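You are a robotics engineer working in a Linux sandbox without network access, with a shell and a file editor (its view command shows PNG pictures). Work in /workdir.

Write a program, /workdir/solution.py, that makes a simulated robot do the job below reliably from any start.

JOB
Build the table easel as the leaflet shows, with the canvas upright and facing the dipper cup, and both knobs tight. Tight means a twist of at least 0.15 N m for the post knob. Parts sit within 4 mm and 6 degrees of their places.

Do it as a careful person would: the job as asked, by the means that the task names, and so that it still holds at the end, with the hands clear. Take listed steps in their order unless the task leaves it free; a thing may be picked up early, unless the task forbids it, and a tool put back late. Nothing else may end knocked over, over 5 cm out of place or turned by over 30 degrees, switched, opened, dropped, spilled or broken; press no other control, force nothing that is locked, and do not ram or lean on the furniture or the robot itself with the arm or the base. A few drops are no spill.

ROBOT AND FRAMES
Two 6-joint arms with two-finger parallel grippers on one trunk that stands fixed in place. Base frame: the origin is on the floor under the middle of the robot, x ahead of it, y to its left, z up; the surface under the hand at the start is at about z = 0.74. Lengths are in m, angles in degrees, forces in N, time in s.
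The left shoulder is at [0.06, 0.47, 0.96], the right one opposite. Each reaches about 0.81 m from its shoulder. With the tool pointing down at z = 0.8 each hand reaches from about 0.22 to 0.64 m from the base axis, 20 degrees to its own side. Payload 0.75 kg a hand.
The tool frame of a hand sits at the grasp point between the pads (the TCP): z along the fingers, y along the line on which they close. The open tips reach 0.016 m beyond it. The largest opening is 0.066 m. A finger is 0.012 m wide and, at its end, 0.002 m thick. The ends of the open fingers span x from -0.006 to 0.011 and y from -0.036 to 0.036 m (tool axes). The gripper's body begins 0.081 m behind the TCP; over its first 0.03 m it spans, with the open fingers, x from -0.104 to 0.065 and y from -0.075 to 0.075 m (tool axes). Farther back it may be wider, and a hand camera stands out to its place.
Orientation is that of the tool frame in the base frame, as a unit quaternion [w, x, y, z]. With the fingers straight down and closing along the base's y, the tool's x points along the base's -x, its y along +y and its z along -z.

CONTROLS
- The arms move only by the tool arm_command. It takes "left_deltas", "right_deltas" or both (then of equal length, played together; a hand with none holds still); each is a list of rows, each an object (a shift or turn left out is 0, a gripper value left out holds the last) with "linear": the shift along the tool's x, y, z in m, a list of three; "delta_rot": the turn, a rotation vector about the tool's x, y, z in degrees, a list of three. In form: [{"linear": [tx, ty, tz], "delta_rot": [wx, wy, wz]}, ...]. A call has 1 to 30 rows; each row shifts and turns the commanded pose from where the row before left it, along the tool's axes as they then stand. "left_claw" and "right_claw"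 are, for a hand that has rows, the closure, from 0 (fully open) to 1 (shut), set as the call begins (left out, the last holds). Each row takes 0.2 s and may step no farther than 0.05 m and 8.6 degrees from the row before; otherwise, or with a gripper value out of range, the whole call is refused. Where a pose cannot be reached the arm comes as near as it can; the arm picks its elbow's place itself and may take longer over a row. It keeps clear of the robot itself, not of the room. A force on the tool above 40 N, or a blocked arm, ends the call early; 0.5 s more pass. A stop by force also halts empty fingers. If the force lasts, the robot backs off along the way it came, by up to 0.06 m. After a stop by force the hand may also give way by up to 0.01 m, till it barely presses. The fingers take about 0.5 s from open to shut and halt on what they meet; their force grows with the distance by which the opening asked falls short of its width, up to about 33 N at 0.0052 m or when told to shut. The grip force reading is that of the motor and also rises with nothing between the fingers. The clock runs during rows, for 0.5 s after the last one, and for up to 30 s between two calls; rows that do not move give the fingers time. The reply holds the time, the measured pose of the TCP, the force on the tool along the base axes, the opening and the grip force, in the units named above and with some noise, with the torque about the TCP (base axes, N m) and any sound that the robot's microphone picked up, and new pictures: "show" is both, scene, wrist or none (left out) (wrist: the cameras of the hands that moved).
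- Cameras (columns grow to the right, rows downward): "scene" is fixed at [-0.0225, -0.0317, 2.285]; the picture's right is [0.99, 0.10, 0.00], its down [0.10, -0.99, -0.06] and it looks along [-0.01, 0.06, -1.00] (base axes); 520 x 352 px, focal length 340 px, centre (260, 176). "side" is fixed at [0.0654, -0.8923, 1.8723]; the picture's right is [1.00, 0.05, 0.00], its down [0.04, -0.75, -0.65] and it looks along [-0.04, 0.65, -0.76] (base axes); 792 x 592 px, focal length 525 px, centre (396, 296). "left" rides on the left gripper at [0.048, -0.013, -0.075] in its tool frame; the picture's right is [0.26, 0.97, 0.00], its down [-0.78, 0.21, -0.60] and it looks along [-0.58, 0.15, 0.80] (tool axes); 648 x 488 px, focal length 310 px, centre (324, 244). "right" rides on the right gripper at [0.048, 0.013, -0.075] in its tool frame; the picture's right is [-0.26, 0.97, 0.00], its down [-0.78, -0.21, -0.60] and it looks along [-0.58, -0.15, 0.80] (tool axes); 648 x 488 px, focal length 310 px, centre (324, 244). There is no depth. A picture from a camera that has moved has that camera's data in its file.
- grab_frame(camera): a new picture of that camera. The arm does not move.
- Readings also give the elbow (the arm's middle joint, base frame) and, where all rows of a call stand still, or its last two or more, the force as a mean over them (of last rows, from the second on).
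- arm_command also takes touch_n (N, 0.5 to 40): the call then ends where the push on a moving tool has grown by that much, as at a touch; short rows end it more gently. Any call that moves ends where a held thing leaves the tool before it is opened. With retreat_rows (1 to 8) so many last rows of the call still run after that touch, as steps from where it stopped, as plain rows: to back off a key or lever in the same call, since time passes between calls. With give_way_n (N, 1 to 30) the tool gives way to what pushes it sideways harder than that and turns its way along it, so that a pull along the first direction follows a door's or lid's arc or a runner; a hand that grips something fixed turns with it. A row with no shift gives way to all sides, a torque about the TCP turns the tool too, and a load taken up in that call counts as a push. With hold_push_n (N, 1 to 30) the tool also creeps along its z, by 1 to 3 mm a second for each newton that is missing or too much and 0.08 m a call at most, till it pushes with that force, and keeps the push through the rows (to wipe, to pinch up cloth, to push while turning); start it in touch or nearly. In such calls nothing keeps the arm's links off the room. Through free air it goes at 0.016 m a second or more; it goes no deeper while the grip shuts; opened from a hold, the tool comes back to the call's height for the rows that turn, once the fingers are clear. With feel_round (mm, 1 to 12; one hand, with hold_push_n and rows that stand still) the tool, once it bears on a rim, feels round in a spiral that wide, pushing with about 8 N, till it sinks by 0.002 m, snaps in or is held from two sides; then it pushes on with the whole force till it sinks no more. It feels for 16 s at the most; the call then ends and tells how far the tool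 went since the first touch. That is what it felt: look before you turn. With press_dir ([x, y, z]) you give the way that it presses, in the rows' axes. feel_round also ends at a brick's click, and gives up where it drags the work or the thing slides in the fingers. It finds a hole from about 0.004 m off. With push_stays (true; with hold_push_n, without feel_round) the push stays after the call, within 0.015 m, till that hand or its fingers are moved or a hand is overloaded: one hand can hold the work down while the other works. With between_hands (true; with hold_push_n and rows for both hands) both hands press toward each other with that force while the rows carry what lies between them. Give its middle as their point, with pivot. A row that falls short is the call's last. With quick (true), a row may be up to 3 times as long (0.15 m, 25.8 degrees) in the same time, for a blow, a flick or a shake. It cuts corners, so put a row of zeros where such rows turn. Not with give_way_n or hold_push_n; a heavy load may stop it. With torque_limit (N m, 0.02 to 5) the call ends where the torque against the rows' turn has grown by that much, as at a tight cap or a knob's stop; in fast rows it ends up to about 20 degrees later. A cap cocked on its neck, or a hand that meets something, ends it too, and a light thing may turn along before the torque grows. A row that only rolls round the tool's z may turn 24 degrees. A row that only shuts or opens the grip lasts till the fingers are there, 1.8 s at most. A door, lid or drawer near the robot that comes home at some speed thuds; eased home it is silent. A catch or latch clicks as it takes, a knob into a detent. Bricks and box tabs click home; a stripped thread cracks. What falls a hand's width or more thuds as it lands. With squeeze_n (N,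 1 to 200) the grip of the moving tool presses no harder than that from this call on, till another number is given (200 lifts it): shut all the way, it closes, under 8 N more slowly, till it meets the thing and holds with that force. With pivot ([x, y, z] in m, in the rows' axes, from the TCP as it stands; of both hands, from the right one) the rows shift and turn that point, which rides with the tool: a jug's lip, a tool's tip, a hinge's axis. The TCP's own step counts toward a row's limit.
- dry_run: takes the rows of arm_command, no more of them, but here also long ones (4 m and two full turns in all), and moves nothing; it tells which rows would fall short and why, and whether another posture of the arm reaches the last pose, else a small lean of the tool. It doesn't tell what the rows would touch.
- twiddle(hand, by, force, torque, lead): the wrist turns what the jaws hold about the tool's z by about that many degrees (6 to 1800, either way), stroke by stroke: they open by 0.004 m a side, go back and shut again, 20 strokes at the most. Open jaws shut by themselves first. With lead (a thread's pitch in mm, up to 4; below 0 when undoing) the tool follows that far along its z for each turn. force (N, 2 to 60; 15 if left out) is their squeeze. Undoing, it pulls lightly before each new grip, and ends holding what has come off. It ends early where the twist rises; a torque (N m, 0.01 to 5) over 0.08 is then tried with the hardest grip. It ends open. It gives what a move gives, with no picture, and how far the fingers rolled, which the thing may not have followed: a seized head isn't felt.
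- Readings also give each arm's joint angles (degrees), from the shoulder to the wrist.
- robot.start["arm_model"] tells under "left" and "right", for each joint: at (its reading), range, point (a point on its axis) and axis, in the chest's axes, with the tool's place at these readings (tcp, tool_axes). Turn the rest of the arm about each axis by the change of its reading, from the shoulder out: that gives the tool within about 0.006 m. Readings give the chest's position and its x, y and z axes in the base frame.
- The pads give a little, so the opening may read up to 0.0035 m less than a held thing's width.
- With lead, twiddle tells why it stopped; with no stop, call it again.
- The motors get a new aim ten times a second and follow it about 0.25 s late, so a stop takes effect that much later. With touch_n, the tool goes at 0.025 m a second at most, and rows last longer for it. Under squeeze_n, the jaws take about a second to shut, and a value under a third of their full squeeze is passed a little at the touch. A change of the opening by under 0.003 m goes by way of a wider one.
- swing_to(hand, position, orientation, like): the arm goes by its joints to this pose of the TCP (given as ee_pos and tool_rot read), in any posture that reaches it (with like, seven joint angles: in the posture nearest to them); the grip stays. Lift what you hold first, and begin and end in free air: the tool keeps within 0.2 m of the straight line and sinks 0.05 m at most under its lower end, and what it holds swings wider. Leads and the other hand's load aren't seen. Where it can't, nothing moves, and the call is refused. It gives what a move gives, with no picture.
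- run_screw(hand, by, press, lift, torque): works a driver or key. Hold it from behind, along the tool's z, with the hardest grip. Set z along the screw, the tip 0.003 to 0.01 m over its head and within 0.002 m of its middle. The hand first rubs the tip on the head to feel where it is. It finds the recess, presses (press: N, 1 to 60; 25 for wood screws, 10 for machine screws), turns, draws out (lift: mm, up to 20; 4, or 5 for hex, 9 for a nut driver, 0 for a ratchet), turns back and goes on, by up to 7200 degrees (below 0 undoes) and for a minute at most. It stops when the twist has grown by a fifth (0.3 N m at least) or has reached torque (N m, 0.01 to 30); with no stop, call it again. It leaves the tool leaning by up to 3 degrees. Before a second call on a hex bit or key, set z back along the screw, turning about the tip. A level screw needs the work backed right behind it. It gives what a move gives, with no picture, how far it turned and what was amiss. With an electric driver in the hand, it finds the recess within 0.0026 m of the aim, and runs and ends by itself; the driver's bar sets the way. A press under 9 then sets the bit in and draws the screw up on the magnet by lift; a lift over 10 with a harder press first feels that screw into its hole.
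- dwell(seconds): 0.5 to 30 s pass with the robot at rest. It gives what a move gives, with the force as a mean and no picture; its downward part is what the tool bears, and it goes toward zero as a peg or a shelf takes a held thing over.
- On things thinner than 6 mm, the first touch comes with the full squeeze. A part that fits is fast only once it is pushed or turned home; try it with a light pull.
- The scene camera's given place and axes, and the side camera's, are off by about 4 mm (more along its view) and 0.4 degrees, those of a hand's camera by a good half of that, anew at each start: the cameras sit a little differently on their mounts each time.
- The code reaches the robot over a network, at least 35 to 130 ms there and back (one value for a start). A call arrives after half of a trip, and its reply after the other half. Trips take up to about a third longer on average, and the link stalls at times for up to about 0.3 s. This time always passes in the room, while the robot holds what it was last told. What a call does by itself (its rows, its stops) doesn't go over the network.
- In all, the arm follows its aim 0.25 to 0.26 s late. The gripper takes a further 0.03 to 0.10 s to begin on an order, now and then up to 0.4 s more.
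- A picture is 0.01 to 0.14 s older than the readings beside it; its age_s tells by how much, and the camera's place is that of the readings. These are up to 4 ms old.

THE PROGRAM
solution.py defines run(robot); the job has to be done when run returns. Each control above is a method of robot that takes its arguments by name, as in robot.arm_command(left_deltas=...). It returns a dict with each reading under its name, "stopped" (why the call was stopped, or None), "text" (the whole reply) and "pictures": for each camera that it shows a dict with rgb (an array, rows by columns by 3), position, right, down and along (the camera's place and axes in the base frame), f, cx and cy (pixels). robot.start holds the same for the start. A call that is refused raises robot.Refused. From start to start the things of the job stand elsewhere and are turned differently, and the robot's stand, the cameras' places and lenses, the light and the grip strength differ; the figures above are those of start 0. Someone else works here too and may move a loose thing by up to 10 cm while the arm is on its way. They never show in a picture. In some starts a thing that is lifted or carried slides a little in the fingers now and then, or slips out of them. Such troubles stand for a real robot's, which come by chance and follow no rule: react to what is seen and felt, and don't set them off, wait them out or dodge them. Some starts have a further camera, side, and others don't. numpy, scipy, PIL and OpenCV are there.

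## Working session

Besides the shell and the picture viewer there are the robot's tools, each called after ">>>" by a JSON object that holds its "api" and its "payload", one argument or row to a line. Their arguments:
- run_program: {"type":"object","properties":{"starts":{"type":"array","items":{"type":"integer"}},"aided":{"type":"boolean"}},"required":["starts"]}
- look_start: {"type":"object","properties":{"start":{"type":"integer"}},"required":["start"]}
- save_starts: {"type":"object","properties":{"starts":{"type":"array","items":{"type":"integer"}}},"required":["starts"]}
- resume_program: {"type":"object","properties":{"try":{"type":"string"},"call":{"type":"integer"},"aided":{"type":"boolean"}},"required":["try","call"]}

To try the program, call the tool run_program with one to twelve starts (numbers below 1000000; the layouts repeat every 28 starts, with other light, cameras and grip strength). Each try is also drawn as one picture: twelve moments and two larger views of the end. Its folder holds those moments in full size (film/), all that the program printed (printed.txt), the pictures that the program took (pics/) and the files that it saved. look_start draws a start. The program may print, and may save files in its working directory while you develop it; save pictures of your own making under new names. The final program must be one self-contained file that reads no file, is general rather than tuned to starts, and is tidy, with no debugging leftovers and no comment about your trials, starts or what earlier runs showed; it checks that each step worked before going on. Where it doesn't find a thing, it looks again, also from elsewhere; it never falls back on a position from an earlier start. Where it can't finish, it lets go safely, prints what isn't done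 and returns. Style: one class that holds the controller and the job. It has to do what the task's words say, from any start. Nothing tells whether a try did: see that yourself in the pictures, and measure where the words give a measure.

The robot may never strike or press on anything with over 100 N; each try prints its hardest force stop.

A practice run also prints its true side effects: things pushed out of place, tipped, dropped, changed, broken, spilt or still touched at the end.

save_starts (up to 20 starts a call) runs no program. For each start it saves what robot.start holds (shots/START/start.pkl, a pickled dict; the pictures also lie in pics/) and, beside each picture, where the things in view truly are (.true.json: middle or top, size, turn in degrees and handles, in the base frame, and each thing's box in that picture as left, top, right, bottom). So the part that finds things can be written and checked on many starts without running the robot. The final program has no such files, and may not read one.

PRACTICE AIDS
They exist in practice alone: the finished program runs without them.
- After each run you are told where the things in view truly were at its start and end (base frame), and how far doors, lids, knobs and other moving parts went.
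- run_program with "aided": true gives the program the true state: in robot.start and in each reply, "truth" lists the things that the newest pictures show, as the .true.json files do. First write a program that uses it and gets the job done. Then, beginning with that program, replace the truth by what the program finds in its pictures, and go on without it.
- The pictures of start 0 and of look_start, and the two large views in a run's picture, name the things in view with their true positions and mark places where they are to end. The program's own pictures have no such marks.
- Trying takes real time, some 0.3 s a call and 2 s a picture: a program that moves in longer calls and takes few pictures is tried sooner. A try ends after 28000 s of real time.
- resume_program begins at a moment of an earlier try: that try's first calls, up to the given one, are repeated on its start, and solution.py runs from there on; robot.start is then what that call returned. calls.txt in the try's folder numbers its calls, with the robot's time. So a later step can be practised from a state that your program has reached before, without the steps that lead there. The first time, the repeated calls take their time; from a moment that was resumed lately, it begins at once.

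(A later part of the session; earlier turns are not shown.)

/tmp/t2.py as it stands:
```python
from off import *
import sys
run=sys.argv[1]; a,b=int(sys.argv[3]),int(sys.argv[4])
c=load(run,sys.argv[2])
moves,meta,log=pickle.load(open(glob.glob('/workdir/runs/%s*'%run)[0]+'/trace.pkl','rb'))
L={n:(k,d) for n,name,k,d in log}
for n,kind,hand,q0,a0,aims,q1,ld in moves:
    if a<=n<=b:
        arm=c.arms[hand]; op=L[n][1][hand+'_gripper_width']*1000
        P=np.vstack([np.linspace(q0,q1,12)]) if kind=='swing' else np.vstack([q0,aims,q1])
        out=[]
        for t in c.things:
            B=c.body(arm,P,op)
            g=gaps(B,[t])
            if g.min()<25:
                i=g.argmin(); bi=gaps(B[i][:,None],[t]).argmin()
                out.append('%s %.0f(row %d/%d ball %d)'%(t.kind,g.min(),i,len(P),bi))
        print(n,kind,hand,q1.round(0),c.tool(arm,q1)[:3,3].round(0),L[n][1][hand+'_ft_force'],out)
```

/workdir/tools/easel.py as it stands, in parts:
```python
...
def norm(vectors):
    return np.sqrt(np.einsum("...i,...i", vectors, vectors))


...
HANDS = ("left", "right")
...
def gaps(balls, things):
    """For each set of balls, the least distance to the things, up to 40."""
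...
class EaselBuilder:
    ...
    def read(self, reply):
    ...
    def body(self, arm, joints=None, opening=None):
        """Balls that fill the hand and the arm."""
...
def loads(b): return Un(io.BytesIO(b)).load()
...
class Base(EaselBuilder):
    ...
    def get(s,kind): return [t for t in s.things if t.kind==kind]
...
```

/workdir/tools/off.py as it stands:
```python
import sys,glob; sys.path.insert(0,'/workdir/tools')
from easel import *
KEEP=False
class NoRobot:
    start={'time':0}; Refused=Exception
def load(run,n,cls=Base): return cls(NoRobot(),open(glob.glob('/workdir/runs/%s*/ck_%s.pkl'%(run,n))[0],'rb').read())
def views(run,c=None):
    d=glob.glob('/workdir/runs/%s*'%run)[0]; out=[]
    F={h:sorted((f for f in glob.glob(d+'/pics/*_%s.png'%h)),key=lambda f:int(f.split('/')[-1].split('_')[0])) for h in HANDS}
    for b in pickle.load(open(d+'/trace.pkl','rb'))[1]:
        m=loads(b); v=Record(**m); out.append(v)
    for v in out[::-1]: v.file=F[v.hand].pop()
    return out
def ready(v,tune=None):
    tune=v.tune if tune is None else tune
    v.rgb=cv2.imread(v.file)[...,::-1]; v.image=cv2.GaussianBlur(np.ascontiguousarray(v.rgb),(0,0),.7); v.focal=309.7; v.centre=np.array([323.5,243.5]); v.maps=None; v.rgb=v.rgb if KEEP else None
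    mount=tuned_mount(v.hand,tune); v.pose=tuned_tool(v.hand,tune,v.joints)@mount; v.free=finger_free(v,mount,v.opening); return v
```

View /workdir/view/a.png

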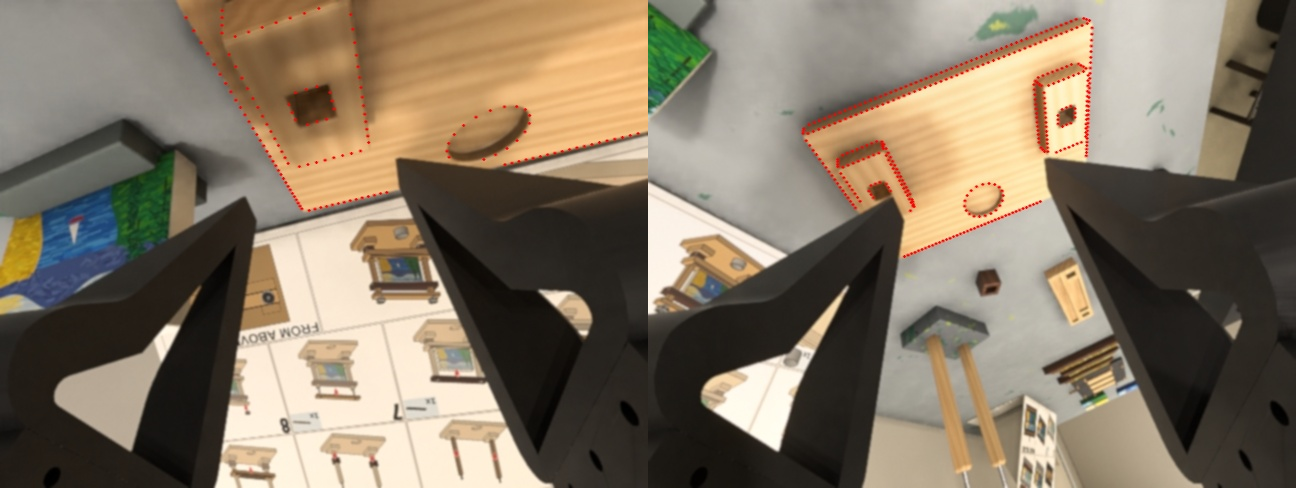

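```bash
cd /workdir && ./lg 037 37 130 185; ls runs/037_start37/ck*; echo; ./lg 037 44 380 520
```

```text
[130 222s]   grip 24.6 32.8 [-0.3 -0.  -1.1 -0.1  0.  -0.1]
[142 241s]   locate collar [ 1.2 -0.1  1.7  0.9] sup 0.94/73 err 5/1
[142 241s] CK prepare cpu 43
[142 241s] take rail right cost 42 tilt 15 [ 345. -123.  741.] [ 350. -275.]
[149 252s]   locate rail [-4.7 -0.8  0.  -0.2] sup 0.95/41 err 5/1
[154 263s]   settled in 3 [0.7 0.4 0.2]
[155 265s]   grip 22.6 33.7 [ 0.3  2.2  0.3  0.3 -0.3  0.6]
   STOPPED 161 arm_command stopped in row 1 (right hand): the force on the tool passed its limit at 40 N (the readings are from after the stop); the commanded pose is now the measured one
[163 276s]   locate rail [-5.4  0.7  0.4 -0.6] sup 0.84/37 err 7/1
[163 276s] CK prepare cpu 45
[163 276s] take knob left cost 28 tilt 0 [380.  48. 741.] [375. 250.]
[171 288s]   locate knob [ 0.6 -0.1  0.3 -0.2] sup 0.82/51 err 2/2
[175 297s]   settled in 2 [ 0.3 -0.1  1.2]
[176 298s]   grip 24.7 32.6 [-0.1  0.2 -0.3  0.2  0.1  0.1]
runs/037_start37/ck_115.pkl
runs/037_start37/ck_142.pkl
runs/037_start37/ck_163.pkl
runs/037_start37/ck_188.pkl
runs/037_start37/ck_211.pkl
runs/037_start37/ck_234.pkl
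runs/037_start37/ck_255.pkl
runs/037_start37/ck_294.pkl
runs/037_start37/ck_331.pkl
runs/037_start37/ck_370.pkl
runs/037_start37/ck_397.pkl
runs/037_start37/ck_436.pkl
runs/037_start37/ck_476.pkl
runs/037_start37/ck_510.pkl
runs/037_start37/ck_543.pkl
runs/037_start37/ck_587.pkl
runs/037_start37/ck_699.pkl
runs/037_start37/ck_708.pkl
runs/037_start37/ck_721.pkl
runs/037_start37/ck_826.pkl
runs/037_start37/ck_861.pkl
runs/037_start37/ck_869.pkl
runs/037_start37/ck_95.pkl

[380 666s]   h 118.6 [-1.   0.7  0. ] [0.2, 1.0, 0.4]
[381 668s]   h 90.6 [-1.3  0.5  0. ] [-0.4, -0.7, 1.5]
[382 670s]   h 60.1 [-1.1 -0.2  0. ] [0.1, -0.6, 1.1]
[383 672s]   h 28.8 [-0.3  0.6  0. ] [-0.5, 5.4, 0.5]
[384 674s]   h 1.1 [ 0.7 -0.2 -0. ] [-1.4, 7.8, 1.8]
[384 674s]   LOWER collar True
[387 679s]   foot 0.0 -0.3 -0.2 0.1 0.0 -0.0 | foot 0.88/158 post 0.74/90 post 0.78/56 collar 0.82/94 SEAT -0.2 -0.4 0.3 0.1 -0.0 0.2
[387 679s] calib 27 med 1.5 max 2.7 [0.7 1.5]
[387 679s] CK step ledge rss 268 cpu 66
[387 679s] take ledge left cost 21 tilt 16 [398. 293. 742.] final
[396 693s]   locate ledge [-1.8 -0.7 -0.8  0.1] sup 0.93/119 err 5/0
[400 701s]   settled in 2 [ 0.5 -0.   0.6]
[401 703s]   grip 47.3 32.6 [ 1.5 -1.   0.3 -0.2 -0.3  0.1]
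   STOPPED 402 arm_command stopped in row 10 (left hand): the held thing left the tool; the commanded pose is now the measured one
Looking again: the ledge slipped out of the fingers.
[402 706s] CK seek ledge cpu 67
[402 706s]   at [397. 289. 778.]
[416 722s] find ledge [398. 290. 741.] 71 m 0.70 s 0.91 err 4/1
    truth grooved ledge [0.393, 0.288, 0.748] 71.0 0 [0.74, 0.756] 
[416 722s] CK step ledge rss 268 cpu 69
[416 722s] take ledge left cost 24 tilt 16 [398. 290. 741.] final
[420 729s]   locate ledge [-0.8  0.  -0.4  0. ] sup 0.93/119 err 3/1
[423 734s]   settled in 1 [ 0.7 -0.1  0.9]
[424 736s]   grip 47.4 33.1 [ 0.5 -1.   0.5  0.1  0.   0. ]
[433 751s]   foot -0.2 0.4 0.6 0.1 -0.1 0.1 | foot 0.81/70 post 0.92/45 post 0.77/60 collar 0.82/14 ledge 0.87/216 
[433 751s]   hold [-0.5 -0.1 -6.1 -0.3  1.3  0.1] 2
[436 755s]   foot -0.1 0.2 -0.5 0.0 0.0 0.0 | foot 0.84/71 post 0.82/19 post 0.65/22 collar 0.87/14 ledge 0.88/231 
[436 755s]   hold [-0.1  0.  -0.   0.1 -0.  -0. ] 2
[440 767s]   settled in 4 [-0.4 -0.2 -1.5 -0.4 -0.2 -1.5 -0.1 -0.2 -2.2 -0.1 -0.2 -2.2]
[441 768s]   h 125.9 [-0.5  0.  -0.  -0.2  0.  -0.5] [0.6, -0.5, 2.3]
[442 769s]   foot -0.2 0.3 0.0 0.1 0.0 0.1 | foot 0.84/73 post 0.86/31 post 0.68/27 collar 0.82/12 ledge 0.86/238 
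[442 769s]   hold [ 0.1 -0.   0.  -0.1  0.  -0. ] 2
[442 769s]   h 125.6 [-0.5 -0.1 -0.  -0.4 -0.1 -0.5] [0.1, -1.4, 0.7]
[443 772s]   h 93.3 [ 0.4 -0.9  0.   0.1 -0.9 -0.4] [0.5, 0.3, 1.3]
[444 774s]   h 63.2 [ 1.  -1.6  0.   1.2 -1.5 -0.2] [0.6, 0.1, 0.6]
[445 776s]   h 31.0 [-0.1 -1.  -0.1  0.2 -1.   0. ] [0.0, -0.1, 0.6]
[446 778s]   h 1.2 [ 1.1 -1.5  0.   0.6 -1.5 -0.6] [-2.0, 3.9, 5.2]
[446 778s]   LOWER ledge True
[449 787s]   foot -0.3 -0.0 1.6 -0.4 0.4 -0.0 | foot 0.76/78 post 0.81/103 post 0.83/58 ledge 0.92/169 SEAT 0.2 0.4 0.1 -0.0 -0.2 0.1
[449 787s] calib 28 med 1.5 max 2.7 [1.6 2.6]
[449 787s] CK step canvas rss 268 cpu 75
[449 787s] take canvas right cost 27 tilt -20 [ 609. -278.  746.] final
[459 801s]   locate canvas [ 0.6  0.3 -0.1 -0.1] sup 0.72/31 err 8/0
[463 809s]   settled in 2 [0.  0.1 0.5]
[464 811s]   grip 14.9 33.1 [-0.2 -0.1 -0.1  0.3  0.2  0. ]
[470 819s]   foot -1.2 0.2 -0.1 -0.0 0.2 -0.2 | foot 0.81/110 post 0.63/4 post 0.81/70 ledge 0.93/170 canvas 0.63/32 
[470 819s]   hold [ 0.9  0.  -0.1  0.1 -0.4  0.1] 2
[473 827s]   foot 0.3 -0.4 -0.9 -0.0 -0.1 -0.1 | foot 0.74/122 post 0.32/10 post 0.69/63 ledge 0.92/134 canvas 0.89/64 
[473 827s]   hold [-0.4  0.2  0.7  0.  -0.1  0.2] 2
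[477 839s]   settled in 4 [ 0.9  0.2 -0.3  0.9  0.2 -0.3  0.8  0.2 -0.2  0.8  0.2 -0.2]
[478 841s]   h 0.7 [ 0.6 -0.3 -0.5  0.1 -0.3 -0.6] [1.2, -0.5, 4.0]
[479 842s]   foot -0.3 -0.5 0.4 -0.1 0.0 0.1 | foot 0.81/121 post 0.59/3 post 0.66/63 ledge 0.89/133 canvas 0.91/47 
[479 842s]   hold [ 0.7 -0.4 -0.3 -0.4 -0.4 -0.2] 2
[479 842s]   h 0.0 [ 0.9 -1.  -1.  -0.1 -1.  -0.6] [0.0, 1.0, 4.2]
[479 842s]   LOWER canvas True
[482 850s]   foot 0.1 1.5 1.1 0.1 0.1 0.0 | foot 0.79/131 post 0.81/48 post 0.69/114 canvas 0.87/60 SEAT 0.2 0.1 -0.3 -0.3 0.0 0.1
[482 850s] calib 30 med 1.5 max 2.7 [2.4 2.1]
[482 850s] CK step clamp rss 268 cpu 80
[482 850s] take clamp right cost 17 tilt 20 [ 403. -244.  741.] final
[489 862s]   locate clamp [ 0.1 -1.2 -0.1 -0. ] sup 0.90/48 err 8/0
[492 868s]   settled in 1 [-0.4 -0.  -0.2]
[493 870s]   grip 27.2 33.1 [ 0.7  0.  -0.1  0.3  0.2 -0.3]
   STOPPED 494 arm_command stopped in row 9 (right hand): the held thing left the tool; the commanded pose is now the measured one
Looking again: the clamp slipped out of the fingers.
[494 872s] CK seek clamp cpu 80
[494 872s]   at [ 406. -245.  777.]
[507 887s] find clamp [ 406. -244.  740.] 86 m 0.60 s 0.89 err 8/0
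    truth clamp bar [0.398, -0.247, 0.748] -94.0 0 [0.74, 0.756] 
[507 887s] CK step clamp rss 268 cpu 82
[507 887s] take clamp right cost 18 tilt 20 [ 406. -244.  740.] final
[511 894s]   locate clamp [-1.8  0.2 -0.  -0.1] sup 0.89/47 err 7/0
[516 906s]   settled in 3 [-0.3  0.1  0.3]
[517 907s]   grip 27.2 32.8 [ 0.8  0.   0.4 -0.1 -0.3 -0.3]
```

```bash
cd /workdir && ./py /tmp/t2.py 037_start37 142 155 163; cat > /tmp/t3.py <<'E'
from off import *
import sys
run=sys.argv[1]; a,b=int(sys.argv[2]),int(sys.argv[3])
moves,meta,log=pickle.load(open(glob.glob('/workdir/runs/%s*'%run)[0]+'/trace.pkl','rb'))
for n,name,k,d in log:
    if a<=n<=b: print(n,name,{x:(len(y) if x.endswith('deltas') else y) for x,y in k.items()},'\n    ',d['text'][:900].replace('\n',' | '))
E
./py /tmp/t3.py 037_start37 159 162; grep -h "hardest\|force" runs/037_start37/printed.txt | head
```

```text
155 steer right [ 54.  42.  87. -10.  60. 137.] [ 347. -126.  761.] [-1.1, -0.6, 7.3] ['rail -3(row 6/7 ball 15)', 'collar 12(row 0/7 ball 18)']
156 steer right [ 54.  37.  87.  -9.  66. 136.] [ 345. -128.  804.] [-0.1, 0.9, -2.9] ['rail -3(row 0/12 ball 15)', 'collar 12(row 0/12 ball 18)']
157 swing right [ 39.  23. 114. -11.  53. 137.] [ 351. -276.  806.] [3.5, 3.3, -2.8] []
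158 steer right [ 39.  23. 114. -11.  53. 138.] [ 351. -277.  806.] [1.5, 2.9, -3.5] []
159 steer right [ 39.  29. 114. -12.  47. 140.] [ 349. -278.  766.] [-0.7, -0.1, 1.3] []
160 steer right [ 39.  29. 114. -13.  47. 140.] [ 350. -278.  763.] [-5.1, -3.4, 14.4] []
161 steer right [ 39.  29. 114. -13.  47. 140.] [ 349. -278.  763.] [-0.2, 0.3, -0.6] []
162 steer right [ 39.  23. 114. -11.  54. 138.] [ 349. -279.  806.] [0.4, 0.4, -3.6] []
159 arm_command {'right_deltas': 7} 
     time: 271.7 | left_ee_pos: [0.2825, 0.4319, 1.1856] | left_tool_rot: [0.131, 0.087, 0.988, -0.01] | left_ft_force: [0.1, -0.1, 0.3] | left_wrist_torque: [0.0, 0.02, 0.01] | left_gripper_width: 0.0399 | left_grasp_force: 0.1 | left_joint angles: [9.9, -29.8, 0.0, 94.4, -0.2, 100.3, -0.3] | left_elbow: [-0.0381, 0.4845, 1.2496] | right_ee_pos: [0.3469, -0.2778, 0.7604] | right_tool_rot: [0.071, 0.711, 0.694, -0.09] | right_ft_force: [-0.7, -0.1, 1.3] | right_wrist_torque: [-0.09, 0.12, -0.01] | right_gripper_width: 0.0226 | right_grasp_force: 33.1 | right_joint angles: [39.0, 28.7, 0.0, 114.3, -12.2, 47.3, 139.4] | right_elbow: [0.2119, -0.3472, 1.1951] | right joints allow a turn about the tool's z of: [30.0, -310.0] | chest position: [0.0, 0.0, 0.9598] | chest axes: [[1.0, 0.0, 0.0], [0.0, 1.0, 0.0], [0.0, 0.0, 1.0]]
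160 arm_command {'right_deltas': 4} 
     time: 273.0 | left_ee_pos: [0.2825, 0.4319, 1.1856] | left_tool_rot: [0.131, 0.087, 0.988, -0.01] | left_ft_force: [-0.8, 0.6, 0.9] | left_wrist_torque: [-0.04, -0.01, -0.01] | left_gripper_width: 0.0399 | left_grasp_force: 0.2 | left_joint angles: [9.9, -29.8, 0.0, 94.4, -0.2, 100.3, -0.3] | left_elbow: [-0.0381, 0.4845, 1.2496] | right_ee_pos: [0.3476, -0.2778, 0.757] | right_tool_rot: [0.072, 0.71, 0.695, -0.091] | right_ft_force: [-5.1, -3.4, 14.4] | right_wrist_torque: [-0.05, 0.02, -0.05] | right_gripper_width: 0.0226 | right_grasp_force: 32.9 | right_joint angles: [39.0, 29.3, 0.0, 114.1, -12.5, 46.9, 139.6] | right_elbow: [0.2155, -0.3455, 1.193] | right joints allow a turn about the tool's z of: [30.0, -310.0] | chest position: [-0.0002, 0.0001, 0.9598] | chest axes: [[1.0, 0.0, 0.0003], [0.0, 1.0, -0.0001], [-0.0003, 0.0001, 1.0]]
161 arm_command {'right_deltas': 5, 'squeeze_n': 200, 'right_claw': 0.4242424242424242} 
     time: 273.8 | left_ee_pos: [0.2825, 0.4319, 1.1856] | left_tool_rot: [0.131, 0.087, 0.988, -0.01] | left_ft_force: [0.4, 0.3, -0.9] | left_mean force: [-0.05, -0.21, 0.0] | left_wrist_torque: [0.01, -0.05, 0.02] | left_gripper_width: 0.0399 | left_grasp_force: 0.2 | left_joint angles: [9.9, -29.8, 0.0, 94.4, -0.2, 100.3, -0.3] | left_elbow: [-0.0381, 0.4845, 1.2496] | right_ee_pos: [0.347, -0.2771, 0.7572] | right_tool_rot: [0.074, 0.711, 0.693, -0.091] | right_ft_force: [-0.2, 0.3, -0.6] | right_mean force: [-6.6, -3.2, 15.55] | right_wrist_torque: [-0.04, 0.03, -0.03] | right_gripper_width: 0.0279 | right_grasp_force: 0.1 | right_joint angles: [39.3, 29.3, 0.0, 114.1, -12.7, 47.0, 140.2] | right_elbow: [0.2135, -0.3414, 1.1895] | right joints allow a turn about the tool's z of: [30.0, -310.0] | chest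 position: [0.0, 0.0, 0.9598] | chest axes: [[1.0, 0.0, 0.0], [0.0, 1.0, 0.0], [0.0, 0.0, 1.0]] | stops so far: 1, the hardest at 4
162 arm_command {'right_deltas': 6} 
     time: 275.6 | left_ee_pos: [0.2825, 0.4319, 1.1856] | left_tool_rot: [0.131, 0.087, 0.988, -0.01] | left_ft_force: [0.0, -0.3, 0.5] | left_wrist_torque: [-0.03, 0.02, -0.02] | left_gripper_width: 0.0399 | left_grasp_force: 0.1 | left_joint angles: [9.9, -29.8, 0.0, 94.4, -0.2, 100.3, -0.3] | left_elbow: [-0.0381, 0.4845, 1.2496] | right_ee_pos: [0.3468, -0.2781, 0.8] | right_tool_rot: [0.07, 0.709, 0.695, -0.093] | right_ft_force: [0.4, 0.4, -3.6] | right_wrist_torque: [0.05, -0.11, 0.04] | right_gripper_width: 0.0279 | right_grasp_force: 0.1 | right_joint angles: [39.0, 23.0, 0.0, 113.7, -11.2, 53.7, 137.4] | right_elbow: [0.1915, -0.3617, 1.2114] | right joints allow a turn about the tool's z of: [30.0, -310.0] | chest position: [0.0, 0.0, 0.9598] | chest axes: [[1.0, 0.0, 0.0], [0.0, 1.0, 0.0], [0.0, 0.0, 1.0]] | stops so far: 1, the hardest at 40 N
   STOPPED 161 arm_command stopped in row 1 (right hand): the force on the tool passed its limit at 40 N (the readings are from after the stop); the commanded pose is now the measured one
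```

```bash
cd /workdir && cat > /tmp/near.py <<'E'
from off import *
import sys,re
for d in sorted(glob.glob('/workdir/runs/%s_start*'%sys.argv[1])):
    run=d.split('/')[-1]
    moves,meta,log=pickle.load(open(d+'/trace.pkl','rb'))
    M=[loads(b) for b in meta]
    ck=sorted(int(re.findall(r'ck_(\d+)',f)[0]) for f in glob.glob(d+'/ck_*'))
    L={n:dd for n,name,k,dd in log}; out=[]; cur=None
    takes=[(int(m[1]),m[2]) for m in re.finditer(r'\[(\d+) \d+s\] take (\w+)',open(d+'/printed.txt').read())]
    for n,kind,hand,q0,a0,aims,q1,ld in moves:
        if n<=ck[0]: continue
        k=max(x for x in ck if x<n)
        if cur!=k: c=load(run,k); cur=k
        tk=[t for m,t in takes if m<n]; tk=tk[-1] if tk else None
        arm=c.arms[hand]; op=L[n][hand+'_gripper_width']*1000
        P=np.linspace(q0,q1,12)
        B=c.body(arm,P,op)
        for t in c.things:
            if t.kind in('obstacle',tk) or t.seat is not None or t.kind in('foot',): continue
            g=gaps(B,[t]).min()
            if g<(12 if t.kind in('canvas','post','leaflet') else 4): out.append((k,tk,t.kind,g,n,kind))
    best={}
    for k,tk,kind,g,n,mk in out:
        if g<best.get((k,tk,kind),(99,))[0]: best[k,tk,kind]=(g,n,mk)
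    print(run,'; '.join('%s/%s %.0f@%d%s'%(a[1],a[2],b[0],b[1],b[2][:2]) for a,b in best.items()))
    F=[(n,round(norm(np.array(dd[h+'_ft_force'])))) for n,dd in L.items() for h in HANDS if h+'_ft_force' in dd and norm(np.array(dd[h+'_ft_force']))>17]
    print('     forces',F)
E
./py /tmp/near.py 037
```

```text
037_start28 foot/canvas -2@191st; collar/ledge 2@362st
     forces [(140, 22), (158, 28)]
037_start30 knob/canvas 10@123st
     forces []
037_start36 collar/post 9@104st
     forces [(153, 26)]
037_start37 foot/post 10@220sw
     forces []
037_start38 collar/holder 3@307st
     forces []
037_start40 clamp/rail -0@496st
     forces [(140, 26), (141, 29), (142, 32), (143, 30), (150, 27), (250, 17), (495, 36), (496, 28), (497, 29)]
037_start42 
     forces []
037_start43 
     forces [(144, 26), (244, 19)]
037_start44 
     forces [(298, 18), (299, 20), (300, 24), (301, 22), (304, 26)]
037_start45 collar/clamp 2@303st; ledge/cup 2@409st
     forces []
037_start46 
     forces [(146, 19), (147, 20), (155, 25)]
037_start49 foot/canvas 8@170st
     forces []
```

```bash
cd /workdir && for s in 30 36 37 38 40 42 43 44 45 46 49; do echo "== $s: $(grep -c RUB runs/037_start$s/printed.txt) rubs; $(grep -c 'LOWER.*False' runs/037_start$s/printed.txt) lowerFalse; $(grep -c NOFOOT runs/037_start$s/printed.txt) nofoot; $(grep -c REFUSED runs/037_start$s/printed.txt) refused"; grep -h "Looking\|LOWER.*False\|REFUSED" runs/037_start$s/printed.txt | cut -c1-150; grep -h " find \| posts " runs/037_start$s/printed.txt | head -12 | awk '{ if ($3=="posts") printf "%s%s ",$4,$5; else {for(i=1;i<=NF;i++) if($i=="m") printf "%s:%s ",substr($4,1,3),$(i+1)} } END {print ""}'; grep -h "locate" runs/037_start$s/printed.txt | awk '{for(i=1;i<=NF;i++) if($i=="sup") {split($(i+1),a,"/"); if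 (a[1]<0.62) printf "%s:%s ",$4,$(i+1)}} END {print ""}'; done
```

```text
== 30: 2 rubs; 1 lowerFalse; 0 nofoot; 0 refused
[430 792s]   LOWER rail False
hol:0.26 ['0.71','0.77'] can:0.40 led:0.57 rai:0.63 cla:0.58 col:0.69 col:0.71 cup:0.60 lea:0.22 kno:0.57 kno:0.58 

== 36: 1 rubs; 0 lowerFalse; 0 nofoot; 0 refused
hol:0.25 ['0.66','0.68'] can:0.55 led:0.58 rai:0.55 cla:0.64 col:0.65 col:0.63 cup:0.59 lea:0.22 kno:0.53 kno:0.50 

== 37: 5 rubs; 1 lowerFalse; 0 nofoot; 0 refused
[578 1007s]   LOWER rail False
Looking again: the knob is not where it was.
hol:0.25 ['0.63','0.78'] can:0.44 led:0.31 rai:0.72 cla:0.67 col:0.71 col:0.63 cup:0.70 lea:0.31 kno:0.63 kno:0.64 
knob:0.03/50 
== 38: 1 rubs; 0 lowerFalse; 0 nofoot; 0 refused
hol:0.22 ['0.77','0.79'] can:0.54 led:0.74 rai:0.64 cla:0.71 col:0.76 col:0.72 cup:0.68 lea:0.26 kno:0.62 kno:0.60 

== 40: 3 rubs; 0 lowerFalse; 0 nofoot; 0 refused
hol:0.24 ['0.67','0.75'] can:0.52 led:0.64 rai:0.49 cla:0.36 col:0.64 col:0.61 cup:0.59 lea:0.27 kno:0.54 kno:0.53 
cup:0.60/62 
== 42: 0 rubs; 0 lowerFalse; 0 nofoot; 0 refused
hol:0.27 ['0.82','0.91'] can:0.59 led:0.67 rai:0.68 cla:0.59 col:0.74 col:0.51 cup:0.68 lea:0.30 kno:0.64 kno:0.54 

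== 43: 3 rubs; 0 lowerFalse; 0 nofoot; 0 refused
hol:0.27 ['0.66','0.70'] can:0.56 led:0.48 rai:0.65 cla:0.62 col:0.69 col:0.51 cup:0.55 lea:0.36 kno:0.53 kno:0.53 
collar:0.61/71 
== 44: 2 rubs; 0 lowerFalse; 0 nofoot; 0 refused
Looking again: the ledge slipped out of the fingers.
Looking again: the clamp slipped out of the fingers.
hol:0.23 ['0.69','0.76'] can:0.53 led:0.66 rai:0.65 cla:0.61 col:0.72 col:0.66 cup:0.63 lea:0.39 kno:0.61 kno:0.62 

== 45: 0 rubs; 0 lowerFalse; 0 nofoot; 0 refused
hol:0.21 ['0.68','0.74'] can:0.59 led:0.59 rai:0.63 cla:0.67 col:0.71 col:0.72 cup:0.71 lea:0.27 kno:0.61 kno:0.59 

== 46: 3 rubs; 1 lowerFalse; 0 nofoot; 0 refused
[488 859s]   LOWER rail False
hol:0.21 ['0.61','0.74'] can:0.52 led:0.54 rai:0.63 cla:0.63 col:0.70 col:0.67 cup:0.63 lea:0.18 kno:0.54 kno:0.43 

== 49: 2 rubs; 0 lowerFalse; 0 nofoot; 0 refused
hol:0.27 ['0.72','0.73'] can:0.60 led:0.57 rai:0.69 cla:0.64 col:0.68 col:0.67 cup:0.70 lea:0.27 kno:0.56 kno:0.56 
canvas:0.50/31 
```

```bash
cd /workdir && ./lg 037 40 130 152; ./py /tmp/t2.py 037_start40 $(ls runs/037_start40/ck_* | sed 's/.*ck_//;s/.pkl//' | sort -n | awk '$1<138' | tail -1) 138 151 | cut -c1-150; ./lg 037 40 480 530;  ./py /tmp/t2.py 037_start40 $(ls runs/037_start40/ck_* | sed 's/.*ck_//;s/.pkl//' | sort -n | awk '$1<490' | tail -1) 490 499 | cut -c1-190; ./lg 037 44 290 306
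```

```text
[136 238s]   locate clamp [-3.1  3.3 -0.3 -1.3] sup 0.90/48 err 5/0
[142 252s]   settled in 4 [ 2.  -0.2  2.6]
[143 254s]   grip 27.3 32.9 [ 2.4  1.   2.6  0.4 -0.  -0.2]
[152 269s]   locate clamp [ 0.8  0.1 -0.4  0.2] sup 0.89/51 err 3/1
[152 269s] CK prepare cpu 42
[152 269s] take knob left cost 30 tilt 0 [265.  67. 740.] [275. 200.]
138 steer right [ 48.  29. 112.   2.  38. 103.] [ 322. -185.  764.] [1.9, 1.1, 1.4] ['clamp 3(row 8/9 ball 2)']
139 steer right [ 47.  29. 112.   2.  37. 103.] [ 323. -187.  762.] [-5.3, -9.0, 12.5] ['clamp 2(row 12/13 ball 2)']
140 steer right [ 47.  29. 112.   2.  37. 103.] [ 323. -186.  762.] [-7.8, -13.1, 20.7] ['clamp 1(row 0/13 ball 2)']
141 steer right [ 47.  30. 112.   2.  37. 103.] [ 323. -186.  762.] [-7.4, -14.2, 24.6] ['clamp 2(row 11/13 ball 15)']
142 steer right [ 47.  30. 112.   2.  37. 103.] [ 324. -185.  761.] [-10.2, -15.7, 25.6] ['clamp 2(row 11/13 ball 15)']
143 steer right [ 47.  30. 112.   2.  37. 102.] [ 324. -184.  761.] [-5.7, -11.6, 26.9] ['clamp -4(row 1/7 ball 14)']
144 steer right [ 48.  25. 111.   2.  43. 102.] [ 319. -180.  797.] [0.3, 0.1, -4.8] ['clamp -2(row 0/12 ball 2)']
145 swing right [ 50.  21. 116.   2.  42.  18.] [ 297. -187.  802.] [2.8, 3.5, -3.0] []
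146 swing right [ 52.  18. 121.   2.  39. -68.] [ 274. -197.  805.] [2.4, 3.4, -2.6] []
147 steer right [ 52.  18. 121.   2.  39. -68.] [ 274. -197.  805.] [3.2, 3.0, -2.6] []
148 steer right [ 52.  24. 122.   2.  33. -68.] [ 273. -197.  766.] [0.4, 0.1, 1.3] ['clamp 15(row 7/9 ball 14)']
149 steer right [ 52.  25. 121.   2.  32. -68.] [ 273. -197.  761.] [-2.5, -4.3, 14.2] ['clamp 11(row 4/6 ball 16)']
150 steer right [ 52.  25. 122.   2.  33. -68.] [ 269. -199.  762.] [-7.3, -9.3, 24.3] ['clamp 6(row 1/7 ball 16)']
151 steer right [ 52.  18. 121.   2.  40. -68.] [ 273. -198.  803.] [-0.9, 0.3, -3.5] ['clamp 9(row 1/8 ball 12)']
[480 851s]   h -0.0 [-0.7  0.7  0.  -0.4  0.7 -0.4] [1.2, 0.9, 3.8]
[480 851s]   LOWER clamp True
[483 856s]   foot 0.1 0.4 -0.0 -0.1 -0.1 -0.1 | foot 0.86/12 post 0.83/15 post 0.73/99 clamp 0.92/84 SEAT -0.2 0.0 -0.3 0.1 0.0 0.2
[483 856s] CK step rail rss 268 cpu 78
[491 869s]   locate rail [ 3.1  2.4 -0.2  0. ] sup 0.84/87 err 4/1
[494 876s]   settled in 1 [0.1 0.3 0.5]
[498 885s] CK seek rail cpu 78
[498 885s]   at [ 188. -242.  739.]
[498 885s] CK withdraw cpu 78
[510 900s] find rail [ 242. -245.  740.] 98 m 0.54 s 0.97 err 1/1
    truth head rail [0.242, -0.245, 0.746] 99.0 0 [0.74, 0.752] 
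[510 900s] CK step rail rss 268 cpu 80
[510 900s] take rail right cost 71 tilt -40 [ 242. -245.  740.] [ 350. -250.]
[513 908s]   locate rail [ 0.   0.7 -0.1  0.3] sup 0.87/80 err 1/0
[517 917s]   settled in 2 [-0.2 -1.   0.3]
[518 919s]   grip 23.0 33.5 [ 1.  -0.5 -0.   0.1  0.1 -0.1]
[527 933s]   locate rail [ 2.7  1.1 -0.5  9.1] sup 0.95/80 err 3/0
[527 933s] CK step rail rss 268 cpu 84
[527 933s] take rail right cost 23 tilt 15 [ 347. -250.  739.] final
490 swing right [   6.   20.  133. -147.  -68.   20.] [ 242. -353.  815.] [3.3, 0.5, -3.5] ['obstacle 14(row 11/12 ball 45)']
492 steer right [   6.   20.  134. -146.  -67.   20.] [ 239. -351.  814.] [3.7, 0.4, -2.1] ['obstacle 14(row 0/3 ball 45)']
493 steer right [  13.   25.  139. -137.  -57.   15.] [ 205. -324.  777.] [1.7, -0.2, 1.1] ['rail 10(row 11/12 ball 1)', 'obstacle 15(row 4/12 ball 41)']
494 steer right [  13.   27.  139. -136.  -56.   14.] [ 203. -324.  771.] [-0.8, -0.1, 2.3] ['rail 4(row 12/13 ball 1)', 'obstacle 21(row 1/13 ball 41)']
495 steer right [  12.   28.  139. -136.  -56.   12.] [ 204. -325.  767.] [-0.5, -9.1, 35.3] ['rail -4(row 6/8 ball 3)', 'obstacle 21(row 7/8 ball 41)']
496 steer right [  12.   31.  130. -140.  -63.   18.] [ 238. -321.  767.] [-12.5, 0.6, 25.5] ['rail -4(row 1/19 ball 3)', 'obstacle 21(row 0/19 ball 41)']
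497 steer right [  12.   32.  130. -140.  -63.   18.] [ 239. -321.  767.] [-11.9, 0.2, 25.9] ['rail 16(row 0/7 ball 0)', 'obstacle 22(row 1/7 ball 41)']
498 steer right [   6.   26.  124. -148.  -71.   22.] [ 285. -351.  803.] [-0.4, 0.2, -3.7] ['rail 16(row 0/10 ball 0)', 'obstacle 10(row 5/10 ball 41)']
499 swing right [   7.    8.  114. -101.  -14.   17.] [ 569. -365.  984.] [1.3, -0.4, -2.2] ['obstacle 11(row 0/12 ball 41)']
[292 506s]   foot 1.0 -0.1 -0.2 0.0 -0.2 -0.1 | foot 0.88/151 post 0.64/9 post 0.41/35 
[292 506s]   hold [-0.6  0.3  0.7 -1.   0.4 -0. ] 2
[295 510s]   foot 0.0 0.1 -0.0 0.0 0.0 -0.0 | foot 0.83/161 post 0.64/8 post 0.39/37 
[295 510s]   hold [ 0.  -0.4  0.6 -0.7 -0.1  0. ] 2
[299 522s]   settled in 4 [ 1.7 -4.6  7.6  1.7 -4.6  7.6  1.7 -4.6  7.6  1.7 -4.6  7.6]
[300 523s]   h 35.8 [ 2. -7.  0.] [-4.1, 2.6, 23.9]
[300 523s]   RUB 2.5
[301 529s]   h 32.8 [ 2.2 -7.3  0. ] [-4.3, 2.7, 21.1]
[301 529s]   RUB 5
[302 536s]   h 5.4 [-6.2  9.9 -0. ] [0.7, 1.9, 2.4]
[303 536s]   foot -3.8 -3.6 -1.8 -0.0 -0.0 0.2 | foot 0.64/177 post 0.63/9 post 0.59/11 
[303 536s]   hold [ 0.2 -1.8 -0.  -1.1 -0.1 -0. ] 2
[303 536s]   h 6.8 [-2.   4.4 -0. ] [-0.3, 1.3, 2.3]
[304 538s]   h 5.0 [-1.   1.3 -0. ] [-6.0, 8.7, 23.5]
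[304 538s]   LOWER post True
```

```bash
cd /workdir && ./lg 037 30 412 445; ./lg 037 37 560 590;  ./lg 037 37 699 735; ./lg 037 46 475 500
```

```text
[421 773s]   foot 0.1 -0.1 1.1 -0.1 -0.4 -0.1 | foot 0.75/6 post 0.86/27 post 0.91/48 clamp 0.86/66 rail 0.79/98 
[421 773s]   hold [ 0.7  0.3 -0.9 -0.1  0.3  0.2] 2
[424 777s]   foot -0.0 -0.1 -0.5 -0.3 0.1 0.1 | foot 0.71/6 post 0.87/29 post 0.92/48 clamp 0.84/65 rail 0.93/99 
[424 777s]   hold [ 0.7 -0.3  1.1  0.1 -0.6 -0.2] 2
[428 789s]   settled in 4 [-0.3 -0.3 -2.  -0.3 -0.3 -2.   0.7 -0.3 -1.1  0.7 -0.3 -1.1]
[429 791s]   h 19.7 [ 1.4  1.5 -0.1  1.   1.5 -0.8] [1.7, 1.9, 2.5]
[430 792s]   foot -0.4 0.1 -0.1 0.0 -0.0 -0.0 | foot 0.31/6 post 0.85/28 post 0.90/42 clamp 0.81/64 rail 0.92/93 
[430 792s]   hold [-0.2  0.1 -0.4 -0.  -3.6  0.5] 2
[430 792s]   h 23.6 [ 0.6  1.1 -9.6  2.   1.5 -0.2] [1.0, 2.7, 2.5]
[430 792s]   LOWER rail False
[432 794s]   foot 0.9 0.1 0.3 0.1 0.1 -0.0 | foot 0.70/5 post 0.86/29 post 0.86/48 clamp 0.88/65 rail 0.82/98 
[432 794s]   hold [ 1.6 -0.4  1.2 -0.  -2.9 -0.2] 2
[436 807s]   settled in 4 [0.7 0.1 0.4 0.7 0.1 0.4 0.1 0.1 0.7 0.1 0.1 0.7]
[437 809s]   h 15.5 [ 0.2 -0.4 -0.2 -0.5 -0.4 -0.2] [1.1, 0.4, 1.0]
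[438 810s]   foot -0.4 0.0 -0.0 0.0 0.0 0.0 | foot 0.69/5 post 0.84/27 post 0.84/37 clamp 0.84/66 rail 0.88/80 
[438 810s]   hold [-0.4  0.3 -1.  -0.   0.6  0.3] 2
[438 810s]   h 15.1 [ 0.3 -0.3 -0.1  0.4 -0.3 -1.7] [0.1, 1.8, 1.2]
[439 812s]   h 0.3 [ 1.7 -0.3 -0.1  2.  -0.4 -0.9] [-0.6, 0.6, 4.4]
[439 812s]   LOWER rail True
[442 816s]   foot 0.1 0.5 -0.1 -0.0 -0.0 0.2 | foot 0.66/4 post 0.87/22 post 0.61/20 rail 0.72/96 SEAT 0.4 0.3 0.1 0.1 -0.0 -0.7
[442 816s] CK step knob rss 265 cpu 76
[442 816s] take knob left cost 12 tilt 0 [477. 175. 740.] final
[567 978s]   foot 0.7 0.2 0.5 -0.0 -0.3 -0.0 | foot 0.83/10 post 0.84/25 post 0.89/48 clamp 0.88/58 rail 0.65/101 
[567 978s]   hold [ 0.4  0.2  1.3 -0.1 -0.4 -0. ] 2
[570 981s]   foot -0.8 -0.2 -0.1 -0.4 0.2 -0.1 | foot 0.55/8 post 0.83/26 post 0.87/49 clamp 0.89/61 rail 0.63/99 
[570 981s]   hold [-0.2 -0.  -0.1 -0.1  0.1  0. ] 2
[574 992s]   settled in 4 [ 0.3  0.6 -0.1  0.3  0.6 -0.1  0.4  0.6 -0.6  0.4  0.6 -0.6]
[575 994s]   h 24.7 [-1.2  1.  -0.  -0.9  1.  -1.9] [4.3, 6.3, 6.7]
[575 994s]   RUB 2.5
[576 1000s]   h 24.7 [ 2.   1.3 -0.1  1.6  1.3 -2.2] [1.2, 0.2, 10.0]
[576 1000s]   RUB 5
[577 1007s]   h 20.6 [-0.1  1.  -0.  -0.6  1.  -1.1] [0.3, -0.7, 2.5]
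[578 1007s]   foot 0.4 -0.1 0.1 0.1 -0.3 -0.1 | foot 0.77/7 post 0.81/24 post 0.89/48 clamp 0.81/69 rail 0.93/82 
[578 1007s]   hold [ 0.9 -0.   0.2  0.2  2.3  0.5] 2
[578 1007s]   h 24.2 [-1.1 -1.  -0.1  0.6 -0.9 -8.3] [-0.6, 0.5, 2.4]
[578 1007s]   LOWER rail False
[580 1010s]   foot 0.8 0.2 -0.2 0.3 -0.0 0.2 | foot 0.83/10 post 0.85/24 post 0.89/46 clamp 0.78/67 rail 0.89/99 
[580 1010s]   hold [ 0.7 -0.   0.2  0.1  0.2 -0. ] 2
[581 1013s]   settled in 1 [-0.2 -0.3 -0.4 -0.2 -0.3 -0.4 -0.5 -0.3  0.2 -0.5 -0.3  0.2]
[582 1015s]   h 19.1 [-0.1 -0.  -0.5 -0.3 -0.  -0.1] [5.3, 5.8, 0.2]
[583 1016s]   foot 0.3 0.0 0.4 0.0 0.0 0.1 | foot 0.87/13 post 0.86/23 post 0.93/40 clamp 0.83/66 rail 0.92/82 
[583 1016s]   hold [ 0.1  0.  -0.  -0.   0.   0. ] 2
[583 1016s]   h 18.8 [ 0.3  0.1 -0.6 -0.6  0.2 -0.1] [4.5, 5.3, 0.6]
[584 1018s]   h 0.4 [-1.1  0.4 -0.1 -0.   0.4 -0.8] [4.8, 5.9, 6.3]
[584 1018s]   LOWER rail True
[587 1022s]   foot -0.4 -0.3 -0.3 0.0 0.0 -0.0 | foot 0.83/14 post 0.83/19 post 0.83/22 rail 0.88/97 SEAT 0.2 -0.2 0.2 0.2 0.3 -0.2
[587 1022s] CK step knob rss 265 cpu 91
[587 1022s] take knob left cost 12 tilt 0 [375. 252. 740.] final
[699 1231s]   foot -0.0 -0.5 1.4 0.0 -0.1 -0.2 | foot 0.74/6 post 0.00/0 post 0.73/8 knob 0.86/113 SEAT -0.2 -0.1 0.3 -0.1 -0.2 -0.2
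[699 1231s] CK step knob rss 265 cpu 96
[699 1231s] take knob right cost 16 tilt 0 [482. -90. 740.] final
[708 1243s]   locate knob [ 0.  0.  0. -0.] sup 0.03/50 err 2/2
Looking again: the knob is not where it was.
[708 1243s] CK seek knob cpu 96
[708 1243s]   at [482. -90. 740.]
[721 1256s] find knob [ 479. -156.  740.] 0 m 0.62 s 0.97 err 1/2
    truth post knob [0.368, 0.08, 0.956] 60.0 0 [0.948, 0.964] 
    truth post knob [0.478, -0.155, 0.748] 77.0 0 [0.74, 0.756] 
[721 1256s] CK step knob rss 265 cpu 97
[721 1256s] take knob right cost 12 tilt 0 [ 479. -156.  740.] final
[725 1262s]   locate knob [ 0.2  0.4  0.1 -2.8] sup 0.75/53 err 1/5
[730 1273s]   settled in 3 [-0.3  0.5  0.7]
[731 1275s]   grip 24.5 33.7 [-1.4  0.6 -1.3  0.2  0.3 -0. ]
[479 842s]   foot -0.6 -0.2 1.2 -0.2 -0.2 -0.4 | foot 0.34/6 post 0.82/32 post 0.89/44 clamp 0.88/70 rail 0.60/99 
[479 842s]   hold [ 0.7  0.  -0.4 -0.1 -1.  -0.1] 2
[482 845s]   foot -0.2 0.1 -0.9 -0.0 -0.2 0.1 | foot 0.48/6 post 0.88/26 post 0.88/43 clamp 0.85/70 rail 0.89/79 
[482 845s]   hold [ 1.6  0.  -0.1 -0.   0.5  0.1] 2
[486 857s]   settled in 4 [0.6 0.5 0.9 0.6 0.5 0.9 0.6 0.5 0.7 0.6 0.5 0.7]
[487 859s]   h 19.7 [ 0.6  1.5 -0.2  0.7  1.5 -1.1] [-0.4, -3.2, 3.6]
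[488 859s]   foot -0.4 -0.0 -0.2 -0.0 -0.0 0.0 | foot 0.31/6 post 0.85/20 post 0.88/45 clamp 0.83/65 rail 0.89/81 
[488 859s]   hold [-0.7  0.2 -0.6  0.3  4.2  0.2] 2
[488 859s]   h 25.0 [  0.5   0.8  -0.2   1.1   1.2 -12.8] [-0.7, -2.5, 2.6]
[488 859s]   LOWER rail False
[490 862s]   foot -0.2 -0.4 -0.0 -0.1 0.1 -0.0 | foot 0.36/6 post 0.86/19 post 0.86/43 clamp 0.83/67 rail 0.89/99 
[490 862s]   hold [ 0.1 -0.   0.2 -0.1  0.1 -0. ] 2
[494 874s]   settled in 4 [ 0.6 -1.   0.4  0.6 -1.   0.4  0.6 -1.   0.2  0.6 -1.   0.2]
[495 876s]   h 19.6 [-1.7  0.1 -0.2 -0.2  0.1 -1.2] [3.9, 6.4, 0.8]
[496 877s]   foot 0.3 0.2 0.2 0.0 -0.1 0.1 | foot 0.55/7 post 0.86/16 post 0.79/39 clamp 0.85/67 rail 0.89/81 
[496 877s]   hold [-0.2  0.1 -0.3  0.1  0.1  0. ] 2
[496 877s]   h 19.3 [-1.4  0.4 -0.1 -0.4  0.4 -1.8] [5.2, 6.7, -0.3]
[497 879s]   h 0.9 [-0.   2.  -0.2  0.4  2.  -1.1] [0.5, 0.0, 2.7]
[497 879s]   LOWER rail True
[500 883s]   foot 0.3 0.4 0.5 0.0 -0.0 -0.0 | foot 0.43/6 post 0.82/15 post 0.59/21 rail 0.75/96 SEAT -0.3 0.2 0.1 0.1 0.4 -0.4
[500 883s] CK step knob rss 266 cpu 91
[500 883s] take knob left cost 11 tilt 0 [501. 151. 740.] final
```

```bash
cd /workdir && ./lg 037 44 270 296 && ./st 037_start44 292 295
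```

```text
[275 478s]   locate post [ 0.1  1.2 -0.   0.4] sup 0.87/44 err 6/1
[279 488s]   settled in 2 [-0.2 -0.5  0.1]
[280 489s]   grip 12.7 32.9 [ 0.4 -0.2  0.4 -0.3 -0.3  0.1]
[292 506s]   foot 1.0 -0.1 -0.2 0.0 -0.2 -0.1 | foot 0.88/151 post 0.64/9 post 0.41/35 
[292 506s]   hold [-0.6  0.3  0.7 -1.   0.4 -0. ] 2
[295 510s]   foot 0.0 0.1 -0.0 0.0 0.0 -0.0 | foot 0.83/161 post 0.64/8 post 0.39/37 
[295 510s]   hold [ 0.  -0.4  0.6 -0.7 -0.1  0. ] 2
```

View /workdir/view/a.png

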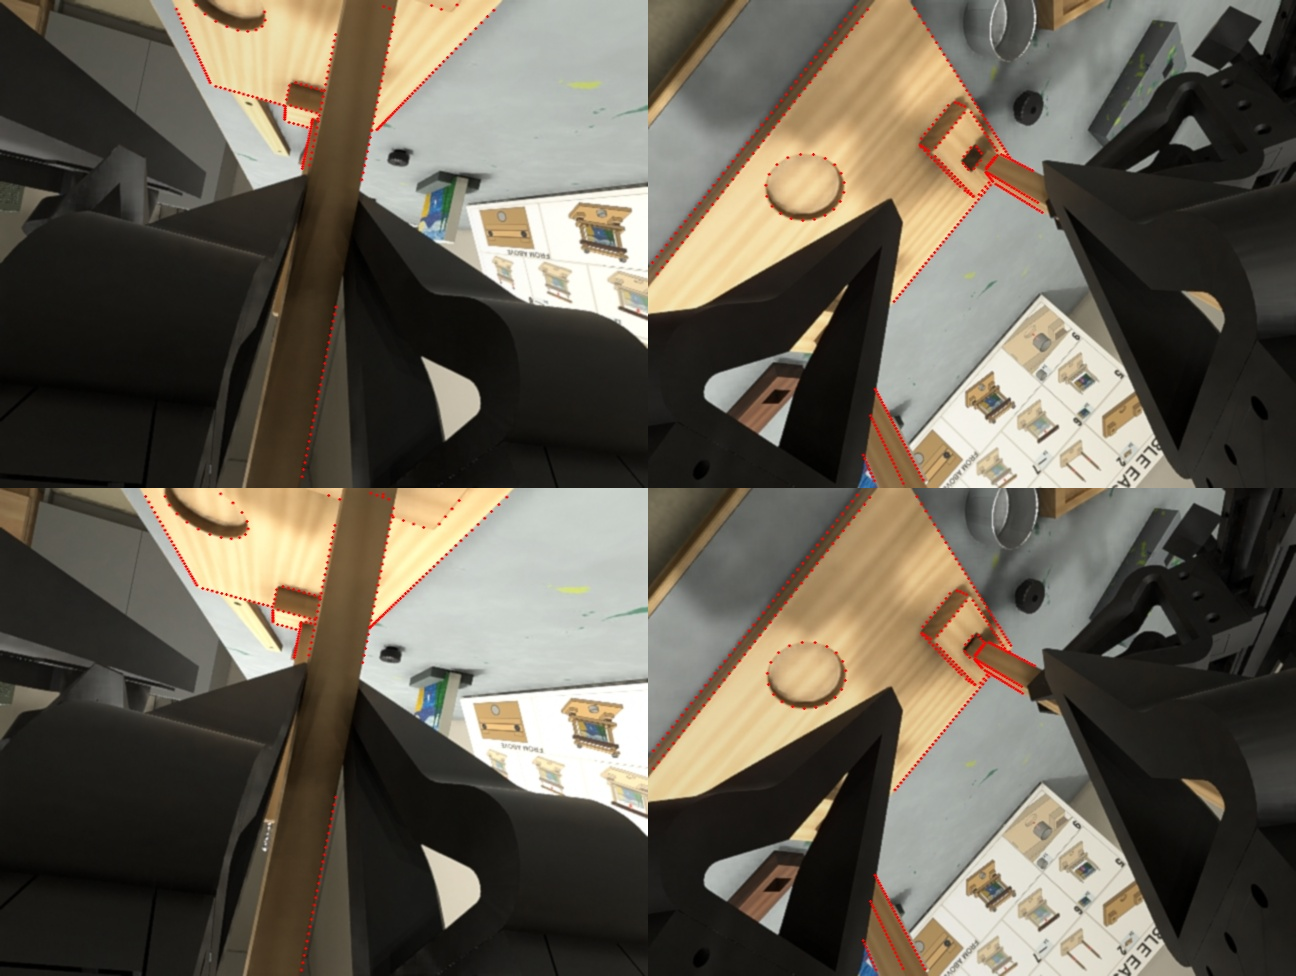

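```bash
cd /workdir && python3 -c "
import cv2,numpy as np
a=cv2.imread('view/a.png')
T=[cv2.resize(a[y:y+130,920:1080],None,fx=4,fy=4,interpolation=cv2.INTER_CUBIC) for y in (100,588)]
cv2.imwrite('view/b.png',np.hstack(T))"
```

```text
(no output)
```

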